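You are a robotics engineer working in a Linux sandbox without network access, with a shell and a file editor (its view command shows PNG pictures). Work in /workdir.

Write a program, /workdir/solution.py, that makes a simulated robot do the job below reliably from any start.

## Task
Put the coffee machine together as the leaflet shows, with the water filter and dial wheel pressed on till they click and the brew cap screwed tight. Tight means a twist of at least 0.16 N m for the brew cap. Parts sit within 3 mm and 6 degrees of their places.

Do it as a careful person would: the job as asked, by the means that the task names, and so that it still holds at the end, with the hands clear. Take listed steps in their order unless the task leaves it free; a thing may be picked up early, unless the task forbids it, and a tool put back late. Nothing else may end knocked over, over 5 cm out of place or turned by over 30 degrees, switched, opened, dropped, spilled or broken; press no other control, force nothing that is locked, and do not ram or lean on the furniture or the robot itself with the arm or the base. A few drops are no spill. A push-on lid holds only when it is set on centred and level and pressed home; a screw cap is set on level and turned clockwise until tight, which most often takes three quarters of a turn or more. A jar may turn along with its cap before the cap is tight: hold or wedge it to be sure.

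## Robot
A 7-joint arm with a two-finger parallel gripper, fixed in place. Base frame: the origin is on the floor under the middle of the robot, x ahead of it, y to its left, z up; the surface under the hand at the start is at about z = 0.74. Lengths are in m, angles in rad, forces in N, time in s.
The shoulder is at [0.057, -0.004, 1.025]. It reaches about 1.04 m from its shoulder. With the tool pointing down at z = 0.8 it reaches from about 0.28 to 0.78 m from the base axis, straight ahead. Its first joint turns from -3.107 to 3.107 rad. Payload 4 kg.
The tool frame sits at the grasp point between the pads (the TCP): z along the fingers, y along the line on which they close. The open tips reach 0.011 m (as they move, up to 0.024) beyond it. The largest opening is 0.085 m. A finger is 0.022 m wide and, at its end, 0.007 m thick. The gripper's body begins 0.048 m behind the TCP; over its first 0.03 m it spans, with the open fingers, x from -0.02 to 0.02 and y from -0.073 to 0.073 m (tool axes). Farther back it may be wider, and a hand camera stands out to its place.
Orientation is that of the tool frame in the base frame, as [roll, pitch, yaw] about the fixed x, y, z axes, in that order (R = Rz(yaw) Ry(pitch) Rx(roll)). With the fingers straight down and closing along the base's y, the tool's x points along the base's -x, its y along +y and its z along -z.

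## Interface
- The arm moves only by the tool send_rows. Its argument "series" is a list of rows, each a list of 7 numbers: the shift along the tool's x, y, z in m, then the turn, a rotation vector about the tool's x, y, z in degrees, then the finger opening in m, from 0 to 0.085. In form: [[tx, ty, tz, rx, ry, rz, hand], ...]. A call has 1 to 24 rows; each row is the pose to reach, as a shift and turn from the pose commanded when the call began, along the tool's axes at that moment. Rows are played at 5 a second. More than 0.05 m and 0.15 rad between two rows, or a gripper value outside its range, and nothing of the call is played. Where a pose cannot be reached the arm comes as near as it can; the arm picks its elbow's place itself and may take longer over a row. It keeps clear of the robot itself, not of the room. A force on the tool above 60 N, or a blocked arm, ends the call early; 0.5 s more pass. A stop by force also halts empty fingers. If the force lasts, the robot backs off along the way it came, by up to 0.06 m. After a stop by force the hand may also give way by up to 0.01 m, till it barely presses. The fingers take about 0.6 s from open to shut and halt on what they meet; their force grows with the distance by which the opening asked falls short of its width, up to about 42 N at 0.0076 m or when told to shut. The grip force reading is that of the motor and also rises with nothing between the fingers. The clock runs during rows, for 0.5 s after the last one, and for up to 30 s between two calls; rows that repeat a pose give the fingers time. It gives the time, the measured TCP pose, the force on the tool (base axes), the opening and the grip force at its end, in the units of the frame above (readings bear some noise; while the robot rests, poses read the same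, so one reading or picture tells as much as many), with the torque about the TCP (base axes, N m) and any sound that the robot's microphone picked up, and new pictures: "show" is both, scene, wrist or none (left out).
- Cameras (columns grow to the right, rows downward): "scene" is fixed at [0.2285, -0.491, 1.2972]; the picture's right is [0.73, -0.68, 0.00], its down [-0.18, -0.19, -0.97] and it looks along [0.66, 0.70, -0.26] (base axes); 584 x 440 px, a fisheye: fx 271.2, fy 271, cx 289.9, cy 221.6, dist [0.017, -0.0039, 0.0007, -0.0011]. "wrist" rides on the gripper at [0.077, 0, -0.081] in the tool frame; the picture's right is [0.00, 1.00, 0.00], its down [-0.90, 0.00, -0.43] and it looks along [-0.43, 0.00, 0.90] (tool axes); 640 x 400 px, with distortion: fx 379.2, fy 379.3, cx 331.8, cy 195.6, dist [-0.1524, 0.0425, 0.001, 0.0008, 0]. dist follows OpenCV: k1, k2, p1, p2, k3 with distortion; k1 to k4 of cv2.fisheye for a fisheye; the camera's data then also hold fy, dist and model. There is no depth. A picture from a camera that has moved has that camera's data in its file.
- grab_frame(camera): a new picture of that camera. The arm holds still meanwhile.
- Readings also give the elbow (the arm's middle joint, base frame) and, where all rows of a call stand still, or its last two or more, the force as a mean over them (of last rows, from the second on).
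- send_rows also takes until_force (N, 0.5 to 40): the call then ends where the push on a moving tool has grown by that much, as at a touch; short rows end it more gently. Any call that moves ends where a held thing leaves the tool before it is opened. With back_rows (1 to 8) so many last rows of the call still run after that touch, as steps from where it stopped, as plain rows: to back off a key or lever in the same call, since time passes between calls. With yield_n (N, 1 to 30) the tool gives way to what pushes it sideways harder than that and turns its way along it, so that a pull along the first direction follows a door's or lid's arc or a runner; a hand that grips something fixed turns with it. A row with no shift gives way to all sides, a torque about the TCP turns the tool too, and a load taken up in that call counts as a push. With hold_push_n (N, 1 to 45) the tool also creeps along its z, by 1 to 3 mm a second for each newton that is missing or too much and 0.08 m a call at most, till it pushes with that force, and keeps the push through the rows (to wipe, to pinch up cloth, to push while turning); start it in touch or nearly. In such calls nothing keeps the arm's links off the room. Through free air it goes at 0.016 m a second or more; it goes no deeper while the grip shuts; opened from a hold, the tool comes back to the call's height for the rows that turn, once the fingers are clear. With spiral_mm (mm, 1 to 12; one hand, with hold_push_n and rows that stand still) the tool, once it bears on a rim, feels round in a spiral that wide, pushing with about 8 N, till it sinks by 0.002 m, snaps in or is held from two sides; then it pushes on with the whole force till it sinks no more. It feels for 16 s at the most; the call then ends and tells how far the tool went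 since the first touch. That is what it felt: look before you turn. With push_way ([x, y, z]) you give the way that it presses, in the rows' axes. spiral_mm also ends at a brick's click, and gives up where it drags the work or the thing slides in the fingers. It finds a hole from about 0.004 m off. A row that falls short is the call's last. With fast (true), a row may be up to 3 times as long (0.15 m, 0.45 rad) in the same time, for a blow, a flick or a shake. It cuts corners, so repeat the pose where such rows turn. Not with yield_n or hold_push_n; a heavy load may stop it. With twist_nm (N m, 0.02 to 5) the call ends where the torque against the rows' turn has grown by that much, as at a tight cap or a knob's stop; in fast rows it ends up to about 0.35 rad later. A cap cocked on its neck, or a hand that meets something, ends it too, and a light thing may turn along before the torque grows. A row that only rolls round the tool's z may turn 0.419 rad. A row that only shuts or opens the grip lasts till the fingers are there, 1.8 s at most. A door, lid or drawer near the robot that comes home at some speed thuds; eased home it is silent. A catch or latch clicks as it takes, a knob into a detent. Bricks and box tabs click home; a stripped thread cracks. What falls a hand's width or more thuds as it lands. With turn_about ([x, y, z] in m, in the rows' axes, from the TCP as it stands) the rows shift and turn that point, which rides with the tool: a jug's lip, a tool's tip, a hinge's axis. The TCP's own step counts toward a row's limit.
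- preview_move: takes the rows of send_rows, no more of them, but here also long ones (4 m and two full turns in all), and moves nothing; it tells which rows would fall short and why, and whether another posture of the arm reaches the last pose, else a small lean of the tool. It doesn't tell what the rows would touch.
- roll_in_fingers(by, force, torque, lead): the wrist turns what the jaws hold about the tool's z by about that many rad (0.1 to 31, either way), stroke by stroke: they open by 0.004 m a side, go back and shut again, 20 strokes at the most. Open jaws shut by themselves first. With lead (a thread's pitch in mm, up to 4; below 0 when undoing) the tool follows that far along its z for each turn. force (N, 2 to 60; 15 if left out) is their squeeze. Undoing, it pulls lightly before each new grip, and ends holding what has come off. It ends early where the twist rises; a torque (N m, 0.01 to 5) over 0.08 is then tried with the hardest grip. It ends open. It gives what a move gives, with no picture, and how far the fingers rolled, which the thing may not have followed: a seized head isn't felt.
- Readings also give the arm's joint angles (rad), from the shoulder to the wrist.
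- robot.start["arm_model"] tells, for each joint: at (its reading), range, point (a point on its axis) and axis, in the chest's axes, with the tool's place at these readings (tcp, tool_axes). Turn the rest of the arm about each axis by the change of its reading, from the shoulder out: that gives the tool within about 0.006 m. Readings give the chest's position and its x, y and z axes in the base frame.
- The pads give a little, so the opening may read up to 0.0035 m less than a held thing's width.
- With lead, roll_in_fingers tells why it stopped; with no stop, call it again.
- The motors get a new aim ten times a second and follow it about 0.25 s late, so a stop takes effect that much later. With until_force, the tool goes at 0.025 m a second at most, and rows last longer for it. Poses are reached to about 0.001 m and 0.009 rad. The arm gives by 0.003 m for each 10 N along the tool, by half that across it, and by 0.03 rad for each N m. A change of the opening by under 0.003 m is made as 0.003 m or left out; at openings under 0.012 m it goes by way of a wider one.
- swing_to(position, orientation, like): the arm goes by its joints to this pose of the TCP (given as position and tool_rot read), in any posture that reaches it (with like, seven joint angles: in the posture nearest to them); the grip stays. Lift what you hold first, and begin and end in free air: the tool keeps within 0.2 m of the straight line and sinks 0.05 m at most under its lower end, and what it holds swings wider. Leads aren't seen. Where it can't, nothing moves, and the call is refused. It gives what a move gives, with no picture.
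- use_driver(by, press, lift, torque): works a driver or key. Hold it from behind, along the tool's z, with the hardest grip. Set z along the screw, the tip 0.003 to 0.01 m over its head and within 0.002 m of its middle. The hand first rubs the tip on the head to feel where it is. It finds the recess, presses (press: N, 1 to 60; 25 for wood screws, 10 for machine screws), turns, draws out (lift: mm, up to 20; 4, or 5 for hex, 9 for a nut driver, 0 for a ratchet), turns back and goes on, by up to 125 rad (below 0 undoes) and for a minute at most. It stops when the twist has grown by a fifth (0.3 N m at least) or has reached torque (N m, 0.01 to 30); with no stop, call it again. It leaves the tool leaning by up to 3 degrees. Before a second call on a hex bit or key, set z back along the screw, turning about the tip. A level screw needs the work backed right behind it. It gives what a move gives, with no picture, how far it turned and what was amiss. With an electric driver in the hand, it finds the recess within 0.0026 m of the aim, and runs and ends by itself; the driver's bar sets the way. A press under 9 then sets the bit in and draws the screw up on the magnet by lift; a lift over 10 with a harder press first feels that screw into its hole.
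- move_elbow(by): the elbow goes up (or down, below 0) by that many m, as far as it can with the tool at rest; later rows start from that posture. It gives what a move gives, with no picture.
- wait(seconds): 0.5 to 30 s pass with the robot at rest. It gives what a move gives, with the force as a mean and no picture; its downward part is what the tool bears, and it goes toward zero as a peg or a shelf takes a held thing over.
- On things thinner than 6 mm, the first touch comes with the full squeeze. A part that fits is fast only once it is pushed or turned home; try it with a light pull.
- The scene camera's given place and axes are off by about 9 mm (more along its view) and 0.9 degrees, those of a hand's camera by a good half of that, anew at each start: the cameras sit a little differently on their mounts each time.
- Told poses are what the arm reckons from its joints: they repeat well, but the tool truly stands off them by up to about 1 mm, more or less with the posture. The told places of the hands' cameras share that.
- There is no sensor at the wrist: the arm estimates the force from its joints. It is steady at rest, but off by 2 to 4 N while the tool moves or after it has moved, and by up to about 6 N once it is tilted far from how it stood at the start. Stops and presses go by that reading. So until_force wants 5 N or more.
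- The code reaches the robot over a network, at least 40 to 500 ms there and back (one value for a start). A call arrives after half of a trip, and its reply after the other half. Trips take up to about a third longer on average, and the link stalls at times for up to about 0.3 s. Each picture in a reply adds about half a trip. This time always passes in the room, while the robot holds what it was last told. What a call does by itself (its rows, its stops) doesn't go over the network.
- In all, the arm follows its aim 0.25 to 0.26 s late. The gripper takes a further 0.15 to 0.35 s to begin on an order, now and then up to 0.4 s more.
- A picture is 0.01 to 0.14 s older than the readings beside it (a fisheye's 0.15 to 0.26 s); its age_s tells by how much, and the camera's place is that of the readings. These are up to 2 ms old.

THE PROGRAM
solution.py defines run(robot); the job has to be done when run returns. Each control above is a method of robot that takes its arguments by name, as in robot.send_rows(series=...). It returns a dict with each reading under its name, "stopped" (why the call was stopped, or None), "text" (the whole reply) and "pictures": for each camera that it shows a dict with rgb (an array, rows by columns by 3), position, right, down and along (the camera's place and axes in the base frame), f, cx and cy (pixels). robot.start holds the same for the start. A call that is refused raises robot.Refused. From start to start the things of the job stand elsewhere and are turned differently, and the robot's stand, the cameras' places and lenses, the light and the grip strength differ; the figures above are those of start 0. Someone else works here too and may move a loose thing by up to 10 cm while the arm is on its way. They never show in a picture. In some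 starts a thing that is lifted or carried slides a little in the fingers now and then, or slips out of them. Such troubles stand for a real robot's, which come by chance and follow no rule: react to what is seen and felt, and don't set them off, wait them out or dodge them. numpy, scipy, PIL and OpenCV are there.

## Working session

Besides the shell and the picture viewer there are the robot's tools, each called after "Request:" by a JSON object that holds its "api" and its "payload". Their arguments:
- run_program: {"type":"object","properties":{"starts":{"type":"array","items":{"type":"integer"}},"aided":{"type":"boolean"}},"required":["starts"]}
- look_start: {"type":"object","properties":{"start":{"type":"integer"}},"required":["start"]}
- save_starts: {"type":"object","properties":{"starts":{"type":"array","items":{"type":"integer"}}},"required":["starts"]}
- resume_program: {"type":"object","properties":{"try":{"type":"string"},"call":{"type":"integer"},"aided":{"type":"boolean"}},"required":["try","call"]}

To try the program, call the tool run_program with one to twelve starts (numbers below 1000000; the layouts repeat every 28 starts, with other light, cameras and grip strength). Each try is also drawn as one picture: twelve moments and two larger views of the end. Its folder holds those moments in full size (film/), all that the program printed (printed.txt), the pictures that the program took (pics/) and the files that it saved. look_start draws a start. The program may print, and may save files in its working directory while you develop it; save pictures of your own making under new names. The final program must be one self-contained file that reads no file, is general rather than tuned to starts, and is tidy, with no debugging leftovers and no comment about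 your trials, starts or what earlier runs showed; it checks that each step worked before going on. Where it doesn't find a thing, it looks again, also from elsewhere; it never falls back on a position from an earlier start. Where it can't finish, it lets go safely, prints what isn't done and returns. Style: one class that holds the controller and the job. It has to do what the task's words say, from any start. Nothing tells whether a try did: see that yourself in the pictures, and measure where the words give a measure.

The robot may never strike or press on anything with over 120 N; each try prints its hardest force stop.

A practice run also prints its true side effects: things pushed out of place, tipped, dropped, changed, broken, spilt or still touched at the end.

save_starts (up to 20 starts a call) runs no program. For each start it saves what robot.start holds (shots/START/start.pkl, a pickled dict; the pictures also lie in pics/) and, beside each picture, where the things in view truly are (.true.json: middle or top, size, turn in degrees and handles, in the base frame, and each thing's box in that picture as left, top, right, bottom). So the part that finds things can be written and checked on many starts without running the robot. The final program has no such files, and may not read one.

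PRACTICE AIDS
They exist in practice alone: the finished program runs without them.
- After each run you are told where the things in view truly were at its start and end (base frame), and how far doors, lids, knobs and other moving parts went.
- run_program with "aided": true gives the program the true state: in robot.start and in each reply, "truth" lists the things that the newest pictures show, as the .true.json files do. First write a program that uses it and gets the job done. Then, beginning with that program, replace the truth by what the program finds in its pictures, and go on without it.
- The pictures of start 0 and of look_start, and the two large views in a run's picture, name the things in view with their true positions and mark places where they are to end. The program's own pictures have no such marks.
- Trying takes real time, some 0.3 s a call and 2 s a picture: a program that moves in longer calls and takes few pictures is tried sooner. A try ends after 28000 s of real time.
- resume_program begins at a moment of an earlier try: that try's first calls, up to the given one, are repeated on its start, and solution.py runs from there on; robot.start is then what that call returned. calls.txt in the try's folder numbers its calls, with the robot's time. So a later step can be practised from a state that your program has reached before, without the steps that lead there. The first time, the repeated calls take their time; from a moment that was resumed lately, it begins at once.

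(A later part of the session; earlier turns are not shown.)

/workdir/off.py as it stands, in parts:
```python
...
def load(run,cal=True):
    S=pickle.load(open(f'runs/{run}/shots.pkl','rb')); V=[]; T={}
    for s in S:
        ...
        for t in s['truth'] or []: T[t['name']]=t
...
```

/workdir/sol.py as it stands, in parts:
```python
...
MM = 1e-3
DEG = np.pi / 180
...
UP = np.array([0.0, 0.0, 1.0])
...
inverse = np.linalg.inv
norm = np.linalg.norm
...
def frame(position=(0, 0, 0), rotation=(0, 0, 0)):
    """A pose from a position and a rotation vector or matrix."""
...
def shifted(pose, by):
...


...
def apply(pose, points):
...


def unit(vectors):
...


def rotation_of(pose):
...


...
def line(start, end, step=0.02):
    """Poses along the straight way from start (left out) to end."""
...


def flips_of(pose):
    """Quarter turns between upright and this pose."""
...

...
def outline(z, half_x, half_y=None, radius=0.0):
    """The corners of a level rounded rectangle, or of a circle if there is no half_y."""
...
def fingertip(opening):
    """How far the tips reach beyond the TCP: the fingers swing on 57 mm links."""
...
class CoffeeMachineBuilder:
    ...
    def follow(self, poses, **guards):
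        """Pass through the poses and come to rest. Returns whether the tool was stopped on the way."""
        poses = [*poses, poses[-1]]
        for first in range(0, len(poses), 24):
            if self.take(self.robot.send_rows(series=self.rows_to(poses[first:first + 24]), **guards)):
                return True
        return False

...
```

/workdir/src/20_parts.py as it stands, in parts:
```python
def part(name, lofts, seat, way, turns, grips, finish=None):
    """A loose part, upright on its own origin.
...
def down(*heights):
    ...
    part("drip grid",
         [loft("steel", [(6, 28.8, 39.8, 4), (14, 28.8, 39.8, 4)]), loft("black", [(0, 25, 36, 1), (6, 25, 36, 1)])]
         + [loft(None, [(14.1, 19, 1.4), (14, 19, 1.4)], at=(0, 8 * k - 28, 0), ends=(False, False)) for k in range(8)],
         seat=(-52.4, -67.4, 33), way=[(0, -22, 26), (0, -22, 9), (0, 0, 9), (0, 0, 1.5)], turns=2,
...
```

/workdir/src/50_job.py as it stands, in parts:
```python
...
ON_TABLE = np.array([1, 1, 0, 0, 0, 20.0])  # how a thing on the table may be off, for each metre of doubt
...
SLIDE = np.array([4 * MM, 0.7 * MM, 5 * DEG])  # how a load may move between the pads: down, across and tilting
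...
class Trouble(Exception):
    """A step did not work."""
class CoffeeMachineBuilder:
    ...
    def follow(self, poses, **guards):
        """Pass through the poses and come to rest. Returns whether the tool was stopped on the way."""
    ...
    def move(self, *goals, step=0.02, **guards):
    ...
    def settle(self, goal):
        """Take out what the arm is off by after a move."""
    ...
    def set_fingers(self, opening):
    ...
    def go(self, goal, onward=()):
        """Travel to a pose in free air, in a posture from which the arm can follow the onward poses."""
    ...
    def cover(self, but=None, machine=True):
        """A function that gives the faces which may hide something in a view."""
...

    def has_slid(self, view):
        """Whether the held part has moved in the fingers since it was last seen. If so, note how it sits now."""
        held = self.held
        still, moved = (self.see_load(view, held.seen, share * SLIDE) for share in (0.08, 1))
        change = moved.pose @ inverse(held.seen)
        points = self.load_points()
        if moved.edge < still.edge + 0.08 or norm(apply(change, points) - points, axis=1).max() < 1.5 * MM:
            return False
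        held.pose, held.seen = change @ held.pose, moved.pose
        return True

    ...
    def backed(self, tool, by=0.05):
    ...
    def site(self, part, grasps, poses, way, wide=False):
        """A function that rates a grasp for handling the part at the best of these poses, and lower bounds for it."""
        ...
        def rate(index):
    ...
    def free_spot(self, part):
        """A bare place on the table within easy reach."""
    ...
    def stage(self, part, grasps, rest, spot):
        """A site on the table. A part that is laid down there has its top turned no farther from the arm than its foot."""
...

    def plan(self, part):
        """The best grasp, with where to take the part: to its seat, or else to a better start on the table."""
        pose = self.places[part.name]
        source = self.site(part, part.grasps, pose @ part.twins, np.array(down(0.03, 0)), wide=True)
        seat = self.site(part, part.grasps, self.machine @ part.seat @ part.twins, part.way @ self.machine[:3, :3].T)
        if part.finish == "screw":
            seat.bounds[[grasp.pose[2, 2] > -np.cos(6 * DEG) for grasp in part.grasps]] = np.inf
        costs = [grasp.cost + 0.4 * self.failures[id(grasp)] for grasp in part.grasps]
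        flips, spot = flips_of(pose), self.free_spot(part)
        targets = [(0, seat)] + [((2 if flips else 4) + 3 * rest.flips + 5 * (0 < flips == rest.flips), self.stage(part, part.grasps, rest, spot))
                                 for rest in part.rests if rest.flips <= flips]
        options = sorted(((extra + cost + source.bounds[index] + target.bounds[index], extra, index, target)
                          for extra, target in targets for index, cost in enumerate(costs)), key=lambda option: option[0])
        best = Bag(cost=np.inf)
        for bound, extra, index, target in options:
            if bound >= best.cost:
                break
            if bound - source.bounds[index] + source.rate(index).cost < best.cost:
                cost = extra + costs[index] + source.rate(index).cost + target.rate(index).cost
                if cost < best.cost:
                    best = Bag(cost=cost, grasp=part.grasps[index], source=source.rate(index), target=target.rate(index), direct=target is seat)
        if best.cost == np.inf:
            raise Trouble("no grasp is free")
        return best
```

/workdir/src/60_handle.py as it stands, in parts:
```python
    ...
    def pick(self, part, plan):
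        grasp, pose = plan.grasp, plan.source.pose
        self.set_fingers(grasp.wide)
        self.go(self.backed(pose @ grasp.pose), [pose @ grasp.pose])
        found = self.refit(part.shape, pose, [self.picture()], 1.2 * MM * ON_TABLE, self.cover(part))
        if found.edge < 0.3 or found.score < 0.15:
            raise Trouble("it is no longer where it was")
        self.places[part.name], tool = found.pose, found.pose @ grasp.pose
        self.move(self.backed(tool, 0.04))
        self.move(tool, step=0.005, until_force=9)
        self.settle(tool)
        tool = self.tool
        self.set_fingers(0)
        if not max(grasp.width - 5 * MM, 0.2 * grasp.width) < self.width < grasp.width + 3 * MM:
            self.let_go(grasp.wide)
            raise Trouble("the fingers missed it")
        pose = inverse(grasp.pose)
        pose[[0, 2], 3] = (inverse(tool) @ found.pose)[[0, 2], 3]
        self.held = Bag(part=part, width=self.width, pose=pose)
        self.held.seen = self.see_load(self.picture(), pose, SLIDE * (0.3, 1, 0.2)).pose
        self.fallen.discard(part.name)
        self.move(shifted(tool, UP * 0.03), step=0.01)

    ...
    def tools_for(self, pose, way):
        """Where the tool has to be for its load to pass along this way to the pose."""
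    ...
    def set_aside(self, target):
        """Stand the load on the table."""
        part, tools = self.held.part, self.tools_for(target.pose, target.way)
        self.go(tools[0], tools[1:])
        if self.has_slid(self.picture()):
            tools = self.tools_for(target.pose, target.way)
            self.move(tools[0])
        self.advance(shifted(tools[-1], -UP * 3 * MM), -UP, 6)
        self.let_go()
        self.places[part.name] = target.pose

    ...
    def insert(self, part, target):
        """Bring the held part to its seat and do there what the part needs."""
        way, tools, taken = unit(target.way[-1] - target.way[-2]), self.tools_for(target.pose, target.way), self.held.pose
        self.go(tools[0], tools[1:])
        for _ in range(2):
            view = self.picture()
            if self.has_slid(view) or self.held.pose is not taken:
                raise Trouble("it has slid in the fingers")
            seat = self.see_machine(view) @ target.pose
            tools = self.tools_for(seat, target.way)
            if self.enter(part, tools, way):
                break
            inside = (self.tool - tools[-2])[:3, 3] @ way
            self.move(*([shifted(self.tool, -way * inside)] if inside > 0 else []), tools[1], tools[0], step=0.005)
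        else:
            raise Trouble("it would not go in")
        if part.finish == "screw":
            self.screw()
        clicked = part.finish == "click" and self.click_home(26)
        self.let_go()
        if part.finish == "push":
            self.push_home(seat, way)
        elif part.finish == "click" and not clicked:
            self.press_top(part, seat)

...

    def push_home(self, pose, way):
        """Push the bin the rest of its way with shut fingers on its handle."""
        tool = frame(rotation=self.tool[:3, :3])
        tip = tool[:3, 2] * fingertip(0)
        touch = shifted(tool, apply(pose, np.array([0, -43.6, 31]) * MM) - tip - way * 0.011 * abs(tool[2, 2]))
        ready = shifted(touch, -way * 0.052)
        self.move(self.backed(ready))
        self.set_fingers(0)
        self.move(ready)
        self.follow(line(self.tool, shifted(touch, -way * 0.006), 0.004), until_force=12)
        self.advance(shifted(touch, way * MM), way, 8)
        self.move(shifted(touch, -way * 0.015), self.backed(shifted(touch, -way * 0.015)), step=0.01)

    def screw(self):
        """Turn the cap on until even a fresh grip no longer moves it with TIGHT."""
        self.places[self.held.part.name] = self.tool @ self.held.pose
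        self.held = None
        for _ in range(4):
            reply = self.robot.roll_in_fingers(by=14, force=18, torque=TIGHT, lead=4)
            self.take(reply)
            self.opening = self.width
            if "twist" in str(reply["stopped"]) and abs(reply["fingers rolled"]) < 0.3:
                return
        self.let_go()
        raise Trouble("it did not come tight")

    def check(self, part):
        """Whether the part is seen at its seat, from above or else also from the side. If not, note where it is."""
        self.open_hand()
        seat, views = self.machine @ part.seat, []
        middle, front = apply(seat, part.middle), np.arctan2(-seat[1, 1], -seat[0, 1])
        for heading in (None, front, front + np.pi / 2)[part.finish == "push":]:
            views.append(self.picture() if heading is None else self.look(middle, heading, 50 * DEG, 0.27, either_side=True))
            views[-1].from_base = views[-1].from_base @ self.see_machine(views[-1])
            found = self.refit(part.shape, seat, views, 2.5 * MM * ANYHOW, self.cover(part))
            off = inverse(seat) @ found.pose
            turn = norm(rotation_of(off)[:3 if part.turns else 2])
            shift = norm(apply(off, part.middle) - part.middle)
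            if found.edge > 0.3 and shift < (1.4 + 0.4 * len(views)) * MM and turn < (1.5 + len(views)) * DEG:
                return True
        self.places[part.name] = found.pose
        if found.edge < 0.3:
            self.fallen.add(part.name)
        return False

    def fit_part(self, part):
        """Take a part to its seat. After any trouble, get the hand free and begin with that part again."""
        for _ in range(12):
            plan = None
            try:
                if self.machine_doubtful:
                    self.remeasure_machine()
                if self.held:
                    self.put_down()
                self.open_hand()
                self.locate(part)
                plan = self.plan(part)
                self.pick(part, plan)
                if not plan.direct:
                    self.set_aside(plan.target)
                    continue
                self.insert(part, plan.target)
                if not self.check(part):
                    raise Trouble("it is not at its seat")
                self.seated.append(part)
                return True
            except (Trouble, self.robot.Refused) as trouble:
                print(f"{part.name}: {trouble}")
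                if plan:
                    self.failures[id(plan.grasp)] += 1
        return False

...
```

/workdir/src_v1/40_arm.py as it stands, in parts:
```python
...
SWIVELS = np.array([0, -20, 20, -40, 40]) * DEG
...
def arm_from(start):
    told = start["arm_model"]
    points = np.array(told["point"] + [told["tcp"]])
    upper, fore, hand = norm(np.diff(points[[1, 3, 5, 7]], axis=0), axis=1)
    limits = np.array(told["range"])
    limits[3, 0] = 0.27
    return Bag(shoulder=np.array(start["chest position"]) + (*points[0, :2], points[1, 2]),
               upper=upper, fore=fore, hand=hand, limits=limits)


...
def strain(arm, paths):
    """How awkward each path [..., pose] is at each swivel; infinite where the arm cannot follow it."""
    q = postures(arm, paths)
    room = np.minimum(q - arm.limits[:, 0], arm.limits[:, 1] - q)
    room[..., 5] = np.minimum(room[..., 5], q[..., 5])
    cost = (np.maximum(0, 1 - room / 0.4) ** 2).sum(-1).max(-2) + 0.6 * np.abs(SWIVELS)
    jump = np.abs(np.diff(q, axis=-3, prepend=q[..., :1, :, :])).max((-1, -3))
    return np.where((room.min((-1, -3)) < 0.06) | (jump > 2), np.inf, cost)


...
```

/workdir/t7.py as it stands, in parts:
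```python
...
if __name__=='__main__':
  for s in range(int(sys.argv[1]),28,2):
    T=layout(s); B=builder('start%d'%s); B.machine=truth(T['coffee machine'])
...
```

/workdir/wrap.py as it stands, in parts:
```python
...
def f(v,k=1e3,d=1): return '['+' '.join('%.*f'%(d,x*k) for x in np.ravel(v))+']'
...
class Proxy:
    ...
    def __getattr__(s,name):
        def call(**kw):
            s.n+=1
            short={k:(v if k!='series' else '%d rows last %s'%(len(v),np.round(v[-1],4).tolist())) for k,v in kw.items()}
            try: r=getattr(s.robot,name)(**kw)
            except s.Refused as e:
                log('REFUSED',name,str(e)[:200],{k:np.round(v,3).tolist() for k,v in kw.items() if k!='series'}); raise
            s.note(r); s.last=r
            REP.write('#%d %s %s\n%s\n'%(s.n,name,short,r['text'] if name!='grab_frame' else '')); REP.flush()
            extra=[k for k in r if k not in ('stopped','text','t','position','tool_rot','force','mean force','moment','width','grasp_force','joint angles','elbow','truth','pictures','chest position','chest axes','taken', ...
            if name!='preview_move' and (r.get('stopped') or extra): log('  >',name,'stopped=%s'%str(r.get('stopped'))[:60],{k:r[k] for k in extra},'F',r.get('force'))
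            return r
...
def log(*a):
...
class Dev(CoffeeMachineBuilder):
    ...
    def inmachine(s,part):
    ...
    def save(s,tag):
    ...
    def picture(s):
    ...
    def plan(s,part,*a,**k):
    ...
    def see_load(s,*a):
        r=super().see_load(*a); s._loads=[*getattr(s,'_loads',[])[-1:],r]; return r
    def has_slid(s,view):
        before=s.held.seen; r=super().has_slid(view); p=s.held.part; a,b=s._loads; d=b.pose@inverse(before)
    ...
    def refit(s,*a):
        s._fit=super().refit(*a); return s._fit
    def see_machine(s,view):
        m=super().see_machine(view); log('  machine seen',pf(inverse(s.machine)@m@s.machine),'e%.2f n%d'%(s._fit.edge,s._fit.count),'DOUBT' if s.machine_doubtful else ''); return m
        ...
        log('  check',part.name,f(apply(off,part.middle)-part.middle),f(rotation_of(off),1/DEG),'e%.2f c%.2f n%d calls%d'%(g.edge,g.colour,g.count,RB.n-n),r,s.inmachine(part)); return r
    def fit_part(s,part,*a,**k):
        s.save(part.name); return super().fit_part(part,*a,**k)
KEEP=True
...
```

View /workdir/a.png

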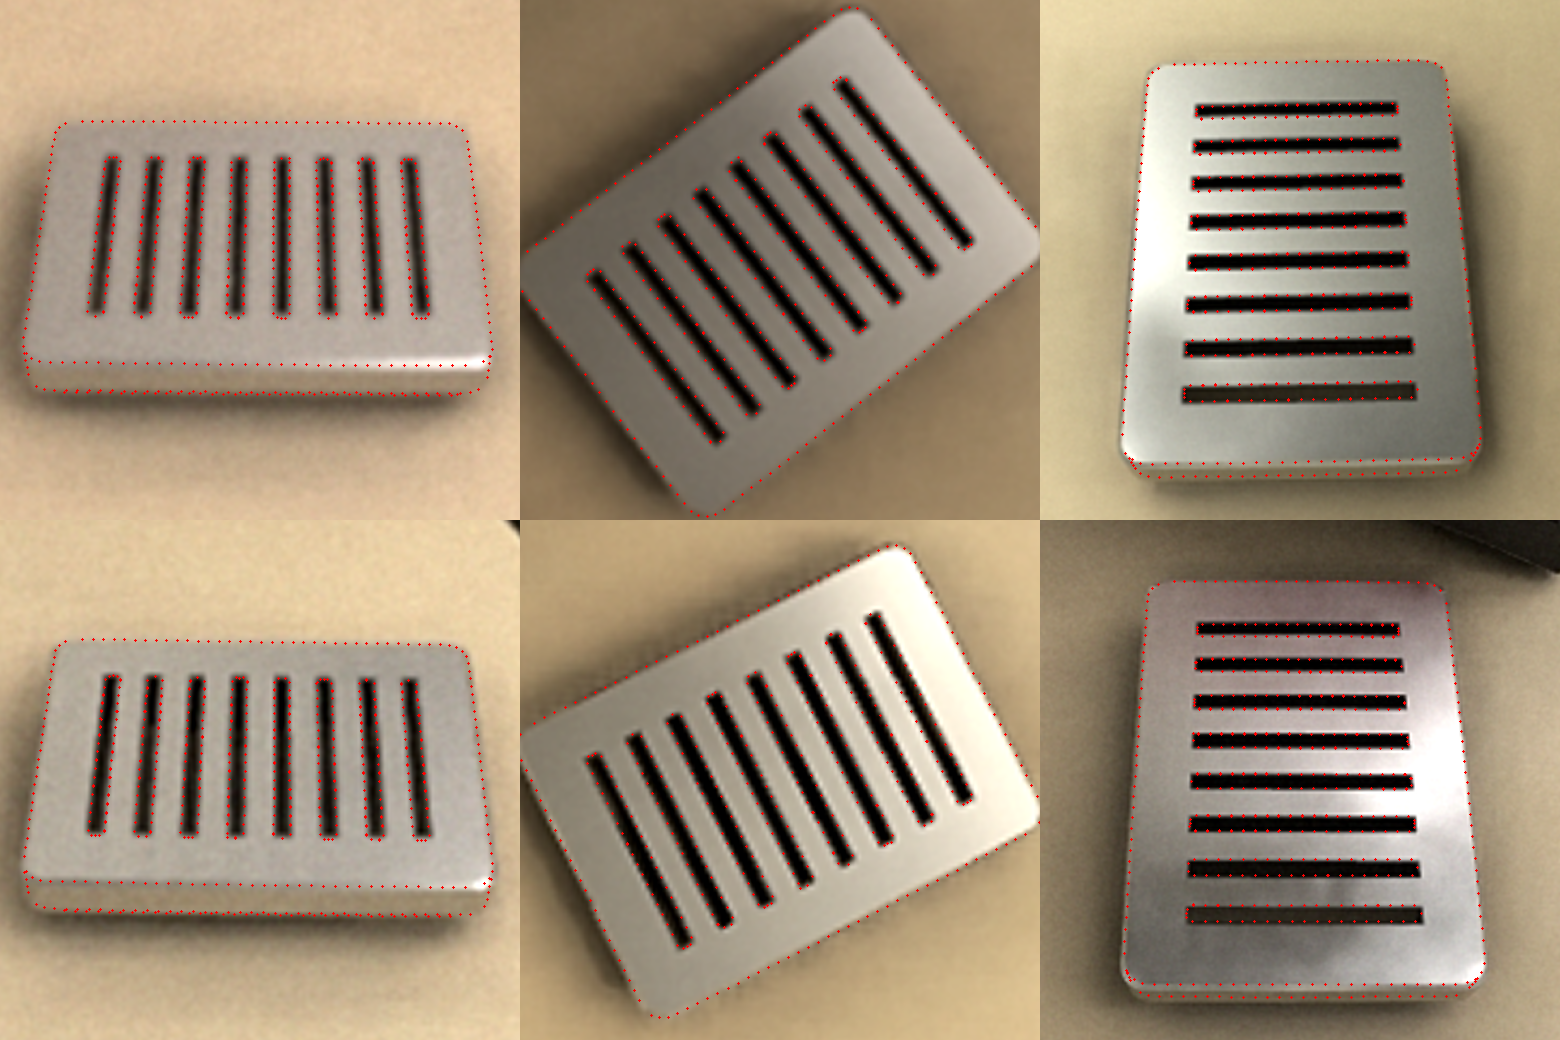

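```bash
cd /workdir; cat > ed.py <<'E'
class F:
    def __init__(s,name): s.p='/workdir/src/'+name if name[0].isdigit() else name; s.s=open(s.p).read()
    def rep(s,a,b):
        assert s.s.count(a)==1,(s.s.count(a),a); s.s=s.s.replace(a,b); return s
    def swap(s,a,b,new):
        i=s.s.index(a); j=s.s.index(b,i); s.s=s.s[:i]+new+s.s[j:]; return s
    def __enter__(s): return s
    def __exit__(s,e,*a):
        if not e: open(s.p,'w').write(s.s)
E
python3 - <<'E'
from ed import F
with F('20_parts.py') as f:
    f.rep('[(14.1, 19, 1.4), (14, 19, 1.4)]','[(14.9, 19, 1.4), (14.8, 19, 1.4)]').rep('(14, 28.8, 39.8, 4)','(14.2, 28.8, 39.8, 4)')
with F('40_arm.py') as f:
    f.rep("    limits[3, 0] = 0.27\n","    limits[3, 0] = 0.09\n").rep("    limits = np.array(told[\"range\"])\n    limits[3, 0] = 0.09\n","    limits = np.array(told[\"range\"])\n    limits[3, 0] = 0.09  # the elbow stays a little bent\n")
    f.rep("    cost = (np.maximum(0, 1 - room / 0.4) ** 2).sum(-1).max(-2) + 0.6 * np.abs(SWIVELS)","    tight = (np.maximum(0, 1 - room / (0.4, 0.4, 0.4, 0.55, 0.4, 0.4, 0.4)) ** 2) @ (1, 1, 1, 3, 1, 1, 1)\n    cost = tight.max(-2) + 0.6 * np.abs(SWIVELS)")
    f.rep("0.715]","0.724]")
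with F('50_job.py') as f:
    f.swap("    def has_slid(","    def see_machine(",'''    def has_slid(self, view):
        """Note how the held part sits in the fingers now. Returns whether that is far from how it was taken."""
        held = self.held
        still, moved = (self.see_load(view, held.seen, share * SLIDE) for share in (0.08, 1))
        if moved.edge > still.edge + 0.08:
            held.pose, held.seen = moved.pose @ inverse(held.seen) @ held.pose, moved.pose
        change, pads = held.pose @ inverse(held.taken), UP * (fingertip(self.width) - 8 * MM)
        return norm(apply(change, pads) - pads) > 2.4 * MM or norm(rotation_of(change)) > 2.5 * DEG

''')
    f.swap("    def plan(self","        if best.cost == np.inf:\n            raise Trouble(\"no grasp",'''    def plan(self, part, shifts=((0, 0, 0),)):
        """The best grasp, with where to take the part: to its seat, or else to a better start on the table."""
        pose = self.places[part.name]
        poses = [shifted(pose @ twin, shift) for shift in shifts for twin in part.twins]
        source = self.site(part, part.grasps, poses, np.array(down(0.03, 0)), wide=True)
        seat = self.site(part, part.grasps, self.machine @ part.seat @ part.twins, part.way @ self.machine[:3, :3].T)
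        seat.bounds[[len(shifts) > 1 or part.finish == "screw" and grasp.pose[2, 2] > -np.cos(6 * DEG) for grasp in part.grasps]] = np.inf
        costs = [grasp.cost + 0.4 * self.failures[id(grasp)] for grasp in part.grasps]
        flips, spot = flips_of(pose), self.free_spot(part)
        targets = [(0, seat)] + [((2 if flips else 4) + 3 * rest.flips + 5 * (0 < flips == rest.flips), self.stage(part, part.grasps, rest, spot))
                                 for rest in part.rests if rest.flips <= flips]
        options = [(extra + cost + target.bounds[index], index, target) for extra, target in targets for index, cost in enumerate(costs)]
        best = Bag(cost=np.inf)
        for bound, index, target in sorted(options, key=lambda option: option[0] + source.bounds[option[1]]):
            if bound + source.bounds[index] >= best.cost:
                break
            if bound + source.rate(index).cost < best.cost:
                cost = bound - target.bounds[index] + source.rate(index).cost + target.rate(index).cost
                if cost < best.cost:
                    best = Bag(cost=cost, grasp=part.grasps[index], source=source.rate(index), target=target.rate(index), direct=target is seat)
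        if best.cost == np.inf and len(shifts) == 1:
            return self.plan(part, outline(0, 6 * MM)[::4])
''')
    f.rep('''to a better start on the table."""
        pose =''','''to a better start on the table.

        A part that is too cramped for a true grasp is taken a little off its middle, and moved to the open.
        """
        pose =''')
with F('60_handle.py') as f:
    f.swap("        grasp, pose = plan.grasp","        self.move(self.backed(tool, 0.04))",'''        grasp, pose, tool = plan.grasp, self.places[part.name], plan.source.pose @ plan.grasp.pose
        self.set_fingers(grasp.wide)
        self.go(self.backed(tool), [tool])
        found = self.refit(part.shape, pose, [self.picture()], 1.2 * MM * ON_TABLE * (1, 1, 1, 1, 1, abs(pose[2, 2]) < 0.99 or part.turns > 0), self.cover(part))
        if found.edge < 0.3 or found.score < 0.15:
            raise Trouble("it is no longer where it was")
        self.places[part.name], tool = found.pose, found.pose @ inverse(pose) @ tool
''')
    f.rep("1.2 * MM * ON_TABLE * (1, 1, 1, 1, 1, abs(pose[2, 2]) < 0.99 or part.turns > 0)","1.2 * MM * ON_TABLE")
    f.rep("width=self.width, pose=pose)","width=self.width, pose=pose, taken=pose)")
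    f.rep('''        if self.has_slid(self.picture()):
            tools = self.tools_for(target.pose, target.way)
            self.move(tools[0])
''','''        self.has_slid(self.picture())
        tools = self.tools_for(target.pose, target.way)
        self.settle(tools[0])
''')
    f.rep("way, tools, taken = unit(target.way[-1] - target.way[-2]), self.tools_for(target.pose, target.way), self.held.pose","way, tools = unit(target.way[-1] - target.way[-2]), self.tools_for(target.pose, target.way)")
    f.rep("if self.has_slid(view) or self.held.pose is not taken:","if self.has_slid(view):")
    f.rep("self.push_home(seat, way)","self.push_home(part, seat, way)")
    f.swap("    def push_home(","    def screw(",'''    def push_home(self, part, seat, way):
        """Push the bin the rest of its way with shut fingers on its handle, until it stops at its seat's depth."""
        tool = frame(rotation=self.tool[:3, :3])
        tip = tool[:3, 2] * fingertip(0)
        touch = shifted(tool, apply(seat, np.array([0, -43.6, 31]) * MM) - tip - way * 0.011 * abs(tool[2, 2]))
        ready = shifted(touch, -way * 0.052)
        self.move(self.backed(ready))
        self.set_fingers(0)
        self.move(ready)
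        self.follow(line(self.tool, shifted(touch, -way * 0.006), 0.004), until_force=12)
        for force in (8, 10, 12):
            stopped = self.follow(line(self.tool, shifted(touch, way * 0.005), 0.001), until_force=force)
            short = (touch - self.tool)[:3, 3] @ way
            if short < 1.5 * MM:
                break
        self.places[part.name] = shifted(seat, -way * max(short, 0))
        back = shifted(self.tool, -way * 0.015)
        self.move(back, self.backed(back), step=0.01)
        if not stopped:
            self.fallen.add(part.name)
        if not stopped or short > 1.5 * MM:
            raise Trouble("it did not slide home")

''')
    f.rep("(None, front, front + np.pi / 2)[part.finish == \"push\":]","(None, front, front + np.pi / 2)")
    f.rep("if not self.check(part):","if part.finish != \"push\" and not self.check(part):")
with F('wrap.py') as f:
    f.rep("    def fit_part(s,part,*a,**k):\n        s.save(part.name); return super().fit_part(part,*a,**k)","    def push_home(s,part,seat,way):\n        super().push_home(part,seat,way); log('  check bin True',f((s.places[part.name]-seat)[:3,3]),s.inmachine(part))\n    def fit_part(s,part,*a,**k):\n        s.save(part.name); return super().fit_part(part,*a,**k)")
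    f.rep("'F',r.get('force'))","'F',r.get('force'),'at',r.get('position'))")
E
python3 build.py; sed -i 's/range(int(sys.argv\[1\]),28,2)/map(int,sys.argv[1].split(","))/' t7.py; (OMP_NUM_THREADS=1 timeout 500 python3 t7.py 18 5 > o0.txt 2>&1 &) ; OMP_NUM_THREADS=1 timeout 500 python3 t7.py 26 5; sleep 20; cat o0.txt
```

```text
26 43s filter  w14 l-90 at[ 0  8 90] g0.1 s4.3 t0.2 STAGE | filter  w14 l45 at[ 0 -3 87] g0.3 s1.6 t1.2 STAGE
18 61s filter  w36 l-60 at[ 0  0 36] g0.6 s1.7 t2.1 STAGE | capsule w32 l10 at[ 0  0 14] g0.6 s2.3 t0.2 STAGE
```

Request:
{"api": "run_program", "payload": {"starts": [1,5,9,18,26,21], "aided": true}}

```text
start 1: the program ran to its end; ended at 2531 s after 976 calls; force stops 0; side effects: none; picture: runs/016_start1/film.png
truly, at the start (base frame, m): coffee machine middle [0.497, -0.137, 0.811], turned -90.0 degrees; capsule bin middle [0.369, 0.041, 0.762], turned 167.0 degrees; drip cup middle [0.644, 0.321, 0.756], turned -122.0 degrees; drip grid middle [0.632, 0.043, 0.747], turned 81.0 degrees; water tank middle [0.521, -0.513, 0.797], turned 17.0 degrees; tank lid middle [0.751, -0.289, 0.752], turned -9.0 degrees; brew chamber middle [0.479, 0.336, 0.764], turned -34.0 degrees; coffee spout middle [0.515, -0.382, 0.756], turned -78.0 degrees; water filter middle [0.646, -0.386, 0.758], turned -62.0 degrees; brew cap middle [0.398, 0.184, 0.766], turned -107.0 degrees; dial wheel middle [0.34, -0.311, 0.749], turned -142.0 degrees
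truly, at the end (base frame, m): coffee machine middle [0.497, -0.137, 0.811], turned -90.0 degrees; capsule bin middle [0.506, -0.085, 0.79], turned -90.0 degrees; drip cup middle [0.644, 0.321, 0.756], turned -122.0 degrees; drip grid middle [0.632, 0.043, 0.747], turned 81.0 degrees; water tank middle [0.521, -0.513, 0.797], turned 17.0 degrees; tank lid middle [0.751, -0.289, 0.752], turned -9.0 degrees; brew chamber middle [0.479, 0.336, 0.764], turned -34.0 degrees; coffee spout middle [0.515, -0.382, 0.756], turned -78.0 degrees; water filter middle [0.646, -0.386, 0.758], turned -62.0 degrees; brew cap middle [0.398, 0.184, 0.766], turned -107.0 degrees; dial wheel middle [0.34, -0.311, 0.749], turned -142.0 degrees; leaflet middle [0.815, 0.043, 0.873], turned -88.0 degrees
capsule bin: it did not slide home
capsule bin: it was not found
capsule bin: it was not found
capsule bin: it is no longer where it was
capsule bin: it was not found
capsule bin: it was not found
capsule bin: it was not found
capsule bin: it is no longer where it was
capsule bin: it is no longer where it was
capsule bin: it was not found
capsule bin: it was not found
capsule bin: it was not found
Not done: capsule bin, drip cup, drip grid, dial wheel, water tank, water filter, tank lid, brew chamber, coffee capsule, brew cap, coffee spout.

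start 5: the program ran to its end; ended at 1213 s after 538 calls; force stops 0; side effects: none; picture: runs/016_start5/film.png
truly, at the start (base frame, m): coffee machine middle [0.447, -0.087, 0.811], turned -90.0 degrees; capsule bin middle [0.313, 0.179, 0.762], turned 59.0 degrees; drip cup middle [0.443, 0.098, 0.756], turned 27.0 degrees; drip grid middle [0.387, 0.352, 0.747], turned 93.0 degrees; water tank middle [0.343, -0.296, 0.797], turned 41.0 degrees; tank lid middle [0.416, -0.477, 0.752], turned -117.0 degrees; brew chamber middle [0.441, 0.223, 0.764], turned -179.0 degrees; coffee capsule middle [0.571, 0.259, 0.755], turned -133.0 degrees; coffee spout middle [0.587, -0.357, 0.756], turned -68.0 degrees; water filter middle [0.557, -0.261, 0.758], turned 44.0 degrees; brew cap middle [0.586, 0.159, 0.766], turned -22.0 degrees; dial wheel middle [0.307, -0.383, 0.749], turned -29.0 degrees
truly, at the end (base frame, m): coffee machine middle [0.447, -0.087, 0.811], turned -90.0 degrees; capsule bin middle [0.456, -0.036, 0.79], turned -90.0 degrees; drip cup middle [0.379, -0.035, 0.763], turned 90.0 degrees; drip grid middle [0.379, -0.035, 0.78], turned 90.0 degrees; water tank middle [0.518, -0.145, 0.804], turned -90.0 degrees; tank lid middle [0.518, -0.145, 0.868], turned 90.0 degrees; coffee spout middle [0.413, -0.035, 0.874], turned -90.0 degrees; water filter middle [0.518, -0.145, 0.801], turned -1.0 degrees; brew cap middle [0.517, -0.035, 0.901], turned 160.0 degrees; dial wheel middle [0.391, -0.15, 0.78], turned -155.0 degrees
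drip cup: it has slid in the fingers
dial wheel: it has slid in the fingers
dial wheel: it has slid in the fingers
The coffee machine is put together.

start 9: the program ran to its end; ended at 1393 s after 672 calls; force stops 0; side effects: none; picture: runs/016_start9/film.png
truly, at the start (base frame, m): coffee machine middle [0.537, 0.051, 0.811], turned -97.0 degrees; capsule bin middle [0.424, 0.442, 0.762], turned 126.0 degrees; drip cup middle [0.378, 0.253, 0.756], turned 153.0 degrees; drip grid middle [0.548, 0.322, 0.747], turned -20.0 degrees; water tank middle [0.689, -0.173, 0.797], turned -114.0 degrees; tank lid middle [0.499, -0.188, 0.752], turned -71.0 degrees; brew chamber middle [0.329, 0.404, 0.764], turned -178.0 degrees; coffee capsule middle [0.585, 0.231, 0.755], turned 142.0 degrees; coffee spout middle [0.33, -0.155, 0.756], turned 146.0 degrees; water filter middle [0.622, -0.301, 0.758], turned -161.0 degrees; brew cap middle [0.543, 0.485, 0.766], turned 76.0 degrees; dial wheel middle [0.468, -0.311, 0.749], turned 179.0 degrees
truly, at the end (base frame, m): coffee machine middle [0.537, 0.051, 0.811], turned -97.0 degrees; capsule bin middle [0.552, 0.101, 0.79], turned -97.0 degrees; drip cup middle [0.477, 0.111, 0.763], turned -97.0 degrees; drip grid middle [0.477, 0.111, 0.78], turned 82.0 degrees; water tank middle [0.6, -0.016, 0.804], turned -97.0 degrees; tank lid middle [0.6, -0.017, 0.868], turned -97.0 degrees; coffee spout middle [0.51, 0.107, 0.874], turned -97.0 degrees; water filter middle [0.6, -0.016, 0.801], turned -7.0 degrees; brew cap middle [0.613, 0.093, 0.901], turned -32.0 degrees; dial wheel middle [0.473, -0.004, 0.78], turned 174.0 degrees; leaflet middle [0.764, 0.419, 0.873], turned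 -79.0 degrees
drip cup: it is no longer where it was
dial wheel: it has slid in the fingers
water tank: it has slid in the fingers
tank lid: it slipped out of the fingers
brew cap: it has slid in the fingers
coffee spout: it has slid in the fingers
coffee spout: the hand met something
coffee spout: the hand met something
coffee spout: the hand met something
coffee spout: the hand met something
coffee spout: the hand met something
coffee spout: the hand met something
The coffee machine is put together.

start 18: the program ran to its end; ended at 1074 s after 474 calls; force stops 0; side effects: none; picture: runs/016_start18/film.png
truly, at the start (base frame, m): coffee machine middle [0.411, 0.37, 0.811], turned -45.0 degrees; capsule bin middle [0.12, 0.38, 0.762], turned -96.0 degrees; drip cup middle [0.05, 0.632, 0.756], turned 80.0 degrees; drip grid middle [0.154, 0.502, 0.747], turned -159.0 degrees; water tank middle [0.796, 0.246, 0.797], turned -62.0 degrees; tank lid middle [0.53, 0.151, 0.752], turned 95.0 degrees; brew chamber middle [0.299, 0.654, 0.764], turned 38.0 degrees; coffee capsule middle [0.502, 0.498, 0.755], turned 117.0 degrees; coffee spout middle [0.672, 0.462, 0.756], turned -125.0 degrees; water filter middle [0.716, 0.069, 0.758], turned 61.0 degrees; brew cap middle [0.214, 0.305, 0.766], turned 61.0 degrees; dial wheel middle [0.709, 0.183, 0.749], turned 77.0 degrees
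truly, at the end (base frame, m): coffee machine middle [0.411, 0.37, 0.811], turned -45.0 degrees; capsule bin middle [0.38, 0.414, 0.79], turned -45.0 degrees; drip cup middle [0.327, 0.359, 0.763], turned -45.0 degrees; drip grid middle [0.327, 0.359, 0.78], turned 135.0 degrees; water tank middle [0.504, 0.379, 0.804], turned -45.0 degrees; tank lid middle [0.504, 0.379, 0.868], turned -45.0 degrees; coffee spout middle [0.35, 0.384, 0.874], turned -45.0 degrees; brew cap middle [0.424, 0.456, 0.901], turned 167.0 degrees; dial wheel middle [0.415, 0.286, 0.78], turned 121.0 degrees
The coffee machine is put together.

start 26: the program ran to its end; ended at 1213 s after 530 calls; force stops 0; side effects: none; picture: runs/016_start26/film.png
truly, at the start (base frame, m): coffee machine middle [0.446, 0.393, 0.811], turned -43.0 degrees; capsule bin middle [0.362, 0.615, 0.762], turned 141.0 degrees; drip cup middle [0.143, 0.7, 0.756], turned 126.0 degrees; drip grid middle [0.032, 0.59, 0.747], turned -35.0 degrees; water tank middle [0.48, 0.154, 0.797], turned 52.0 degrees; tank lid middle [0.624, 0.187, 0.752], turned 27.0 degrees; brew chamber middle [0.116, 0.509, 0.764], turned 148.0 degrees; coffee capsule middle [0.294, 0.707, 0.755], turned -92.0 degrees; coffee spout middle [0.645, 0.33, 0.756], turned -98.0 degrees; water filter middle [0.563, 0.518, 0.758], turned -34.0 degrees; brew cap middle [0.205, 0.578, 0.766], turned -161.0 degrees; dial wheel middle [0.731, 0.269, 0.749], turned 99.0 degrees
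truly, at the end (base frame, m): coffee machine middle [0.446, 0.393, 0.811], turned -43.0 degrees; capsule bin middle [0.413, 0.435, 0.79], turned -43.0 degrees; drip cup middle [0.361, 0.378, 0.763], turned 137.0 degrees; drip grid middle [0.361, 0.378, 0.78], turned -43.0 degrees; water tank middle [0.538, 0.405, 0.804], turned 137.0 degrees; tank lid middle [0.538, 0.406, 0.868], turned -43.0 degrees; coffee spout middle [0.385, 0.403, 0.874], turned -43.0 degrees; water filter middle [0.538, 0.405, 0.801], turned 59.0 degrees; brew cap middle [0.455, 0.479, 0.901], turned 5.0 degrees; dial wheel middle [0.454, 0.309, 0.78], turned -146.0 degrees; leaflet middle [0.477, 0.827, 0.873], turned -47.0 degrees
capsule bin: it would not go in
drip cup: it is no longer where it was
The coffee machine is put together.

start 21: the program ran to its end; ended at 1138 s after 518 calls; force stops 0; side effects: none; picture: runs/016_start21/film.png
truly, at the start (base frame, m): coffee machine middle [0.447, 0.013, 0.811], turned -90.0 degrees; capsule bin middle [0.262, 0.039, 0.762], turned 16.0 degrees; drip cup middle [0.57, 0.323, 0.756], turned 41.0 degrees; drip grid middle [0.398, 0.389, 0.747], turned 31.0 degrees; water tank middle [0.681, -0.21, 0.797], turned -176.0 degrees; tank lid middle [0.356, -0.193, 0.752], turned -7.0 degrees; brew chamber middle [0.391, 0.277, 0.764], turned -81.0 degrees; coffee spout middle [0.604, 0.032, 0.756], turned 21.0 degrees; water filter middle [0.63, -0.104, 0.758], turned -63.0 degrees; brew cap middle [0.288, 0.335, 0.766], turned 44.0 degrees; dial wheel middle [0.674, -0.359, 0.749], turned -6.0 degrees
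truly, at the end (base frame, m): coffee machine middle [0.447, 0.013, 0.811], turned -90.0 degrees; capsule bin middle [0.456, 0.064, 0.79], turned -90.0 degrees; drip cup middle [0.38, 0.064, 0.763], turned -90.0 degrees; drip grid middle [0.38, 0.065, 0.78], turned 90.0 degrees; water tank middle [0.519, -0.046, 0.804], turned 90.0 degrees; tank lid middle [0.52, -0.046, 0.868], turned -90.0 degrees; coffee spout middle [0.414, 0.065, 0.874], turned -90.0 degrees; water filter middle [0.519, -0.046, 0.801], turned 178.0 degrees; brew cap middle [0.517, 0.065, 0.901], turned -44.0 degrees; dial wheel middle [0.391, -0.05, 0.78], turned -114.0 degrees; leaflet middle [0.768, 0.27, 0.873], turned -87.0 degrees
coffee spout: it would not go in
The coffee machine is put together.
```

```bash
cd /workdir; c() { sed 's/  */ /g; s/stopped=stopped in //; s/the force on the tool changed by as much a {}/FORCE/; s/send_rows//' | cut -c1-${1:-150}; }; echo 1; grep -m1 -B5 "did not slide" runs/016_start1/log.txt | c; for s in 5 9 18 26 21; do grep -B2 "check bin" runs/016_start$s/log.txt | grep -v letgo| c 110; done; echo 9; grep -m3 -B3 "met something" runs/016_start9/log.txt | c 190; echo 26;  grep -B9 "would not go" runs/016_start26/log.txt | c; echo 21; grep -B14 "would not go" runs/016_start21/log.txt | c
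```

```text
1
 54 126 load same [0.1 0.0] t-0.1 e0.70>0.70 err[-0.7 -0.5 0.1] yaw-0.6 tilt0
 54 126 machine seen [0.7 -0.3 0.1][0.0 0.0 0.1] e0.71 n82 
 58 135 advance short -0.2 off [0.2 0.0 -0.5] F [-1.8 -1.7 -1.1]
 59 135 load same [0.0 0.0] t0.0 e0.00>0.00 err[-1.1 -0.0 -0.4] yaw-0.4 tilt0
 59 135 letgo at [0.8 -34.2 0.4][-0.0 -0.1 -0.2] F [-1.8 -1.7 -1.1]
 67 153 !! TROUBLE it did not slide home in push_home < push_home < insert
 68 150 >  row 12: the force on the tool changed by as much {} F [-1.4, 0.1, 1.8] at [0.402, -0.0352, 0.8242]
 69 152 check bin True [-0.2 -0.0 0.0] TRUE c[-51 9 50] exp[-52 9 50] ft[28 73] yaw0 tilt0
 76 158 >  row 11: the force on the tool changed by as much {} F [-0.7, -0.4, -2.6] at [0.4963, 0.1085, 0.8237
 77 160 check bin True [-0.4 0.1 0.0] TRUE c[-51 9 50] exp[-52 9 50] ft[28 73] yaw0 tilt0
 70 150 >  row 12: the force on the tool changed by as much {} F [-0.6, -0.6, 1.4] at [0.3408, 0.3739, 0.8226]
 71 152 >  row 8: FORCE F [0.0, -1.9, -0.5] at [0.3408, 0.3742, 0.8227]
 72 154 check bin True [-0.9 -0.9 0.0] TRUE c[-53 9 50] exp[-52 9 50] ft[28 73] yaw0 tilt0
 115 277 >  row 10: the force on the tool changed by as much {} F [0.5, -1.7, 0.7] at [0.3755, 0.3934, 0.8234]
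 116 280 check bin True [-0.6 -0.7 0.0] TRUE c[-53 8 50] exp[-52 9 50] ft[28 73] yaw0 tilt0
 107 236 >  row 10: the force on the tool changed by as much {} F [-2.2, -0.9, 1.8] at [0.4013, 0.0647, 0.8235
 108 238 check bin True [-0.8 -0.0 0.0] TRUE c[-52 9 50] exp[-52 9 50] ft[28 73] yaw0 tilt0
9
 589 1152 advance short 3.8 off [-0.1 -0.2 3.8] F [-0.6 -1.7 1.9]
 589 1152 letgo at [353.0 -54.2 -117.0][0.1 0.7 -122.3] F [-0.6 -1.7 1.9]
 599 1183 > swing_to stopped=the arm was blocked (hand on something outside); the command {'stops so far': 1} F [-0.8, 0.9, 2.8] at [0.3162, -0.6442, 1.2064]
 599 1183 !! TROUBLE the hand met something in swing < go < look
--
 604 1201 >  stopped=None {'stops so far': 1} F [-0.1, -3.9, 1.2] at [0.4808, -0.2945, 1.0067]
 605 1205 > swing_to stopped=None {'stops so far': 1} F [5.3, 23.7, -13.8] at [0.3169, -0.6447, 1.1839]
 606 1206 > swing_to stopped=the arm was blocked (hand on something outside); the command {'stops so far': 2} F [0.3, 0.8, 2.2] at [0.3154, -0.6445, 1.2132]
 606 1206 !! TROUBLE the hand met something in swing < go < look
--
 611 1226 >  stopped=None {'stops so far': 2} F [0.1, -3.1, 1.3] at [0.4817, -0.2948, 1.0069]
 612 1230 > swing_to stopped=None {'stops so far': 2} F [5.2, 24.5, -12.8] at [0.3174, -0.6448, 1.1837]
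 613 1232 > swing_to stopped=the arm was blocked; the commanded pose is now the measured {'stops so far': 3} F [-0.8, 2.1, 2.9] at [0.3155, -0.6444, 1.215]
 613 1232 !! TROUBLE the hand met something in swing < go < look
26
 61 143 advance short 41.1 off [-27.6 -30.5 -0.3] F [2.0 0.5 -0.9]
 62 152 >  row 8: it sank and bears again, or is held from t {'the tool went since the first touch': [0.0333, 0.0374, -0.0033]} F [0.9, -1.5, 0.2] at 
 63 153 press 9 {'spiral_mm': 4} moved [32.5 36.4 -2.8] F [2.8 0.5 -0.1] clicks 0
 65 157 load same [-0.3 0.1] t-0.6 e0.68>0.66 err[1.4 0.6 -1.7] yaw0.0 tilt2
 65 157 machine seen [-0.0 0.1 0.6][-0.0 -0.0 0.0] e0.72 n159 
 67 161 >  row 7: FORCE F [0.7, -0.7, 1.3] at [0.3454, 0.3609, 0.8078]
 67 161 advance short 40.7 off [-27.8 -29.7 -0.7] F [0.7 -0.7 1.3]
 68 170 >  row 8: it sank and bears again, or is held from t {'the tool went since the first touch': [0.0337, 0.0368, -0.0026]} F [1.5, -1.4, 1.3] at 
 69 171 press 9 {'spiral_mm': 4} moved [32.7 35.5 -2.4] F [2.2 -0.1 -0.5] clicks 0
 70 175 !! TROUBLE it would not go in in insert < fit_part < fit_part
21
 436 971 plan w78 lean20 at[0 0 23] g2.1 s0.4 t1.7 2s
 447 992 picked width 78.0 force 37.5
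 452 1004 load same [-0.1 0.2] t-0.3 e0.65>0.65 err[-0.2 0.0 -0.1] yaw0.2 tilt0
 452 1004 machine seen [1.3 0.2 0.1][-0.0 0.0 -0.2] e0.63 n374 
 454 1008 >  row 6: FORCE F [-0.2, -2.1, -0.2] at [0.4145, 0.0585, 0.9092]
 454 1008 advance short 14.8 off [0.3 0.6 14.8] F [-0.2 -2.1 -0.2]
 455 1013 >  row 8: it sank and bears again, or is held from t {'the tool went since the first touch': [-0.0003, 0.0007, -0.0137]} F [-0.6, -2.0, 0.8]
 456 1014 press 9 {'spiral_mm': 4} moved [-0.3 0.9 -11.7] F [-0.4 0.1 -0.5] clicks 2
 458 1016 load same [-0.1 0.2] t-0.2 e0.64>0.65 err[0.0 0.0 -0.2] yaw0.1 tilt0
 458 1016 machine seen [1.4 0.3 0.0][-0.0 0.0 -0.2] e0.61 n376 
 463 1024 >  row 7: FORCE F [-0.5, -1.8, -1.3] at [0.4145, 0.0588, 0.9087]
 463 1024 advance short 14.3 off [0.2 1.0 14.3] F [-0.5 -1.8 -1.3]
 464 1028 >  row 8: it sank and bears again, or is held from t {'the tool went since the first touch': [-0.0008, 0.0001, -0.0136]} F [-1.7, 0.4, 1.6] 
 465 1029 press 9 {'spiral_mm': 4} moved [-1.0 0.4 -11.5] F [-1.9 -1.7 -0.9] clicks 2
 466 1031 !! TROUBLE it would not go in in insert < fit_part < fit_part
```

```bash
cd /workdir; c() { sed 's/  */ /g; s/stopped=stopped in //; s/the force on the tool changed by as much a {}/FORCE/; s/send_rows//' | cut -c1-${1:-150}; }; grep -h "SLID" runs/016_start{5,9}/log.txt | c; grep -h -B1 -A3 "slipped\|no longer" runs/016_start{9,26}/log.txt | grep -v plan | c 130; sed -n '/^#59[5-9]/,+1p' runs/016_start9/replies.txt | cut -c1-330 | grep -v "^t:" | tail -4; sed -n '/^#60[4-6]/p' runs/016_start9/replies.txt | cut -c1-300; python3 -c "
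import json
for s in (0,9,26,18,3): print(s,json.load(open(f'shots/{s}/pics/000_scene.json'))['position'])"
```

```text
 101 242 load SLID [0.2 6.5] t0.4 e0.11>0.35 err[6.8 -0.3 -0.3] yaw0.4 tilt8
 107 260 load SLID [5.0 -0.2] t7.5 e0.33>0.56 err[0.4 0.1 -0.8] yaw0.3 tilt7
 206 476 load SLID [0.2 6.3] t0.8 e0.20>0.69 err[1.0 0.6 -0.2] tilt2
 210 487 load SLID [0.1 -0.0] t0.3 e0.57>0.57 err[1.7 -0.4 0.0] tilt2
 240 567 load SLID [0.0 3.4] t0.4 e0.09>0.56 err[0.4 0.0 0.3] tilt1
 245 584 load SLID [-0.2 -0.1] t-0.7 e0.53>0.53 err[0.2 0.0 0.2] tilt1
 200 390 load SLID [0.2 3.3] t-0.9 e0.11>0.64 err[0.0 0.0 -0.7] tilt0
 202 393 load SLID [-0.1 0.2] t0.3 e0.55>0.55 err[-0.1 -0.1 -0.7] tilt1
 206 401 load SLID [-0.0 0.2] t0.7 e0.59>0.59 err[0.7 -0.2 -0.4] tilt1
 268 518 load SLID [-0.2 4.2] t-0.1 e0.38>0.62 err[0.4 0.4 -0.2] yaw0.3 tilt0
 272 529 load SLID [0.1 -0.3] t-0.0 e0.60>0.60 err[-0.3 -0.3 0.1] yaw0.2 tilt0
 515 955 load SLID [-0.4 6.7] t0.7 e0.16>0.69 err[0.0 1.2 -0.2] tilt1
 519 963 load SLID [-0.0 0.1] t-0.0 e0.76>0.76 err[0.1 0.7 0.3] tilt0
 583 1137 load SLID [1.1 1.2] t4.4 e0.54>0.68 err[0.8 -1.3 0.6] yaw179.6 tilt5
 587 1148 load SLID [0.1 0.3] t0.5 e0.61>0.60 err[0.1 0.4 1.2] yaw-179.9 tilt4
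 91 192 !! TROUBLE it is no longer where it was in pick < pick < fit_part
 100 206 inspect failed drip cup e0.16 c0.46
 107 227 SEARCH near [377 254 740] [410.9 292.0 740.0][0.0 0.0 149.4] [0.411, 0.291, 0.756] 0
 114 244 located drip cup [411 292 740] err[-0.0 0.5 -0.3] yaw-0.4 tilt0 e0.83 c0.98
--
 387 722 > swing_to stopped=the held thing left the tool; the commanded pose is now the {'heard': 'thud'} F [-1.8, -1.1, 1.2] at [
 387 722 !! TROUBLE it slipped out of the fingers in take < swing < go
 394 736 SEARCH near [528 -153 949] [524.8 -150.5 740.0][-0.0 -0.0 -119.3] [0.525, -0.151, 0.752] 0
 405 753 located tank lid [525 -150 740] err[-0.2 0.6 0.6] yaw-0.1 tilt0 e0.65 c0.95
--
 130 317 !! TROUBLE it is no longer where it was in pick < pick < fit_part
 139 342 inspect failed drip cup e0.07 c0.01
 146 361 SEARCH near [144 700 740] [218.4 760.9 740.0][0.0 0.0 -52.4] [0.218, 0.761, 0.756] 0
 153 375 located drip cup [218 761 740] err[0.5 -0.4 -0.3] yaw0.6 tilt0 e0.82 c0.98

#597 send_rows {'series': '5 rows last [-0.0411, -0.0003, -0.0807, 0.0, 0.0, -0.0, 0.085]'}
#598 swing_to {'position': [0.28702867560693796, -0.675353543285458, 1.2047970179480665], 'like': [1.433235420835031, -0.6209585037473841, 1.9919999999999844, 1.097582613877154, -2.0318029271158444, -1.108408764914405, 2.007471596746819], 'orientation': [-2.7852205921421156, -0.7494109388018888, -1.9296745923613556]}
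#599 swing_to {'position': [0.42580310660392173, -0.42916228279090507, 1.5428109066225268], 'like': [0.43547084167006234, -0.30991700749476814, 0.9959999999999687, 1.5721652277543081, -0.9986058542316893, -0.16381752982881026, 0.9539431934936382], 'orientation': [-0.9920206084404517, -1.1741433527136005, -2.8549979666926912]}
#604 send_rows {'series': '5 rows last [-0.0417, 0.0001, -0.0808, -0.0, 0.0, -0.0, 0.085]'}
#605 swing_to {'position': [0.2877718950918928, -0.6751252046679841, 1.2045529661890857], 'like': [1.4364923801626959, -0.6195902707666106, 1.995333333333332, 1.1008809856831823, -2.0277023477316733, -1.1070195958478175, 2.004588980799406], 'orientation': [-2.7891688335160105, -0.7536927757248427, -
#606 swing_to {'position': [0.42713676999116756, -0.4285783341774846, 1.541574103099319], 'like': [0.4379847603253919, -0.30918054153322116, 0.997666666666664, 1.5737619713663646, -0.9954046954633471, -0.16303919169563486, 0.9491779615988118], 'orientation': [-0.997198560213191, -1.1746578629776112,
0 [0.2285, -0.491, 1.2972]
9 [0.0602, 0.5001, 1.4529]
26 [0.0574, 0.5033, 1.4506]
18 [0.4051, 0.6478, 1.4489]
3 [0.2158, -0.4879, 1.3003]
```

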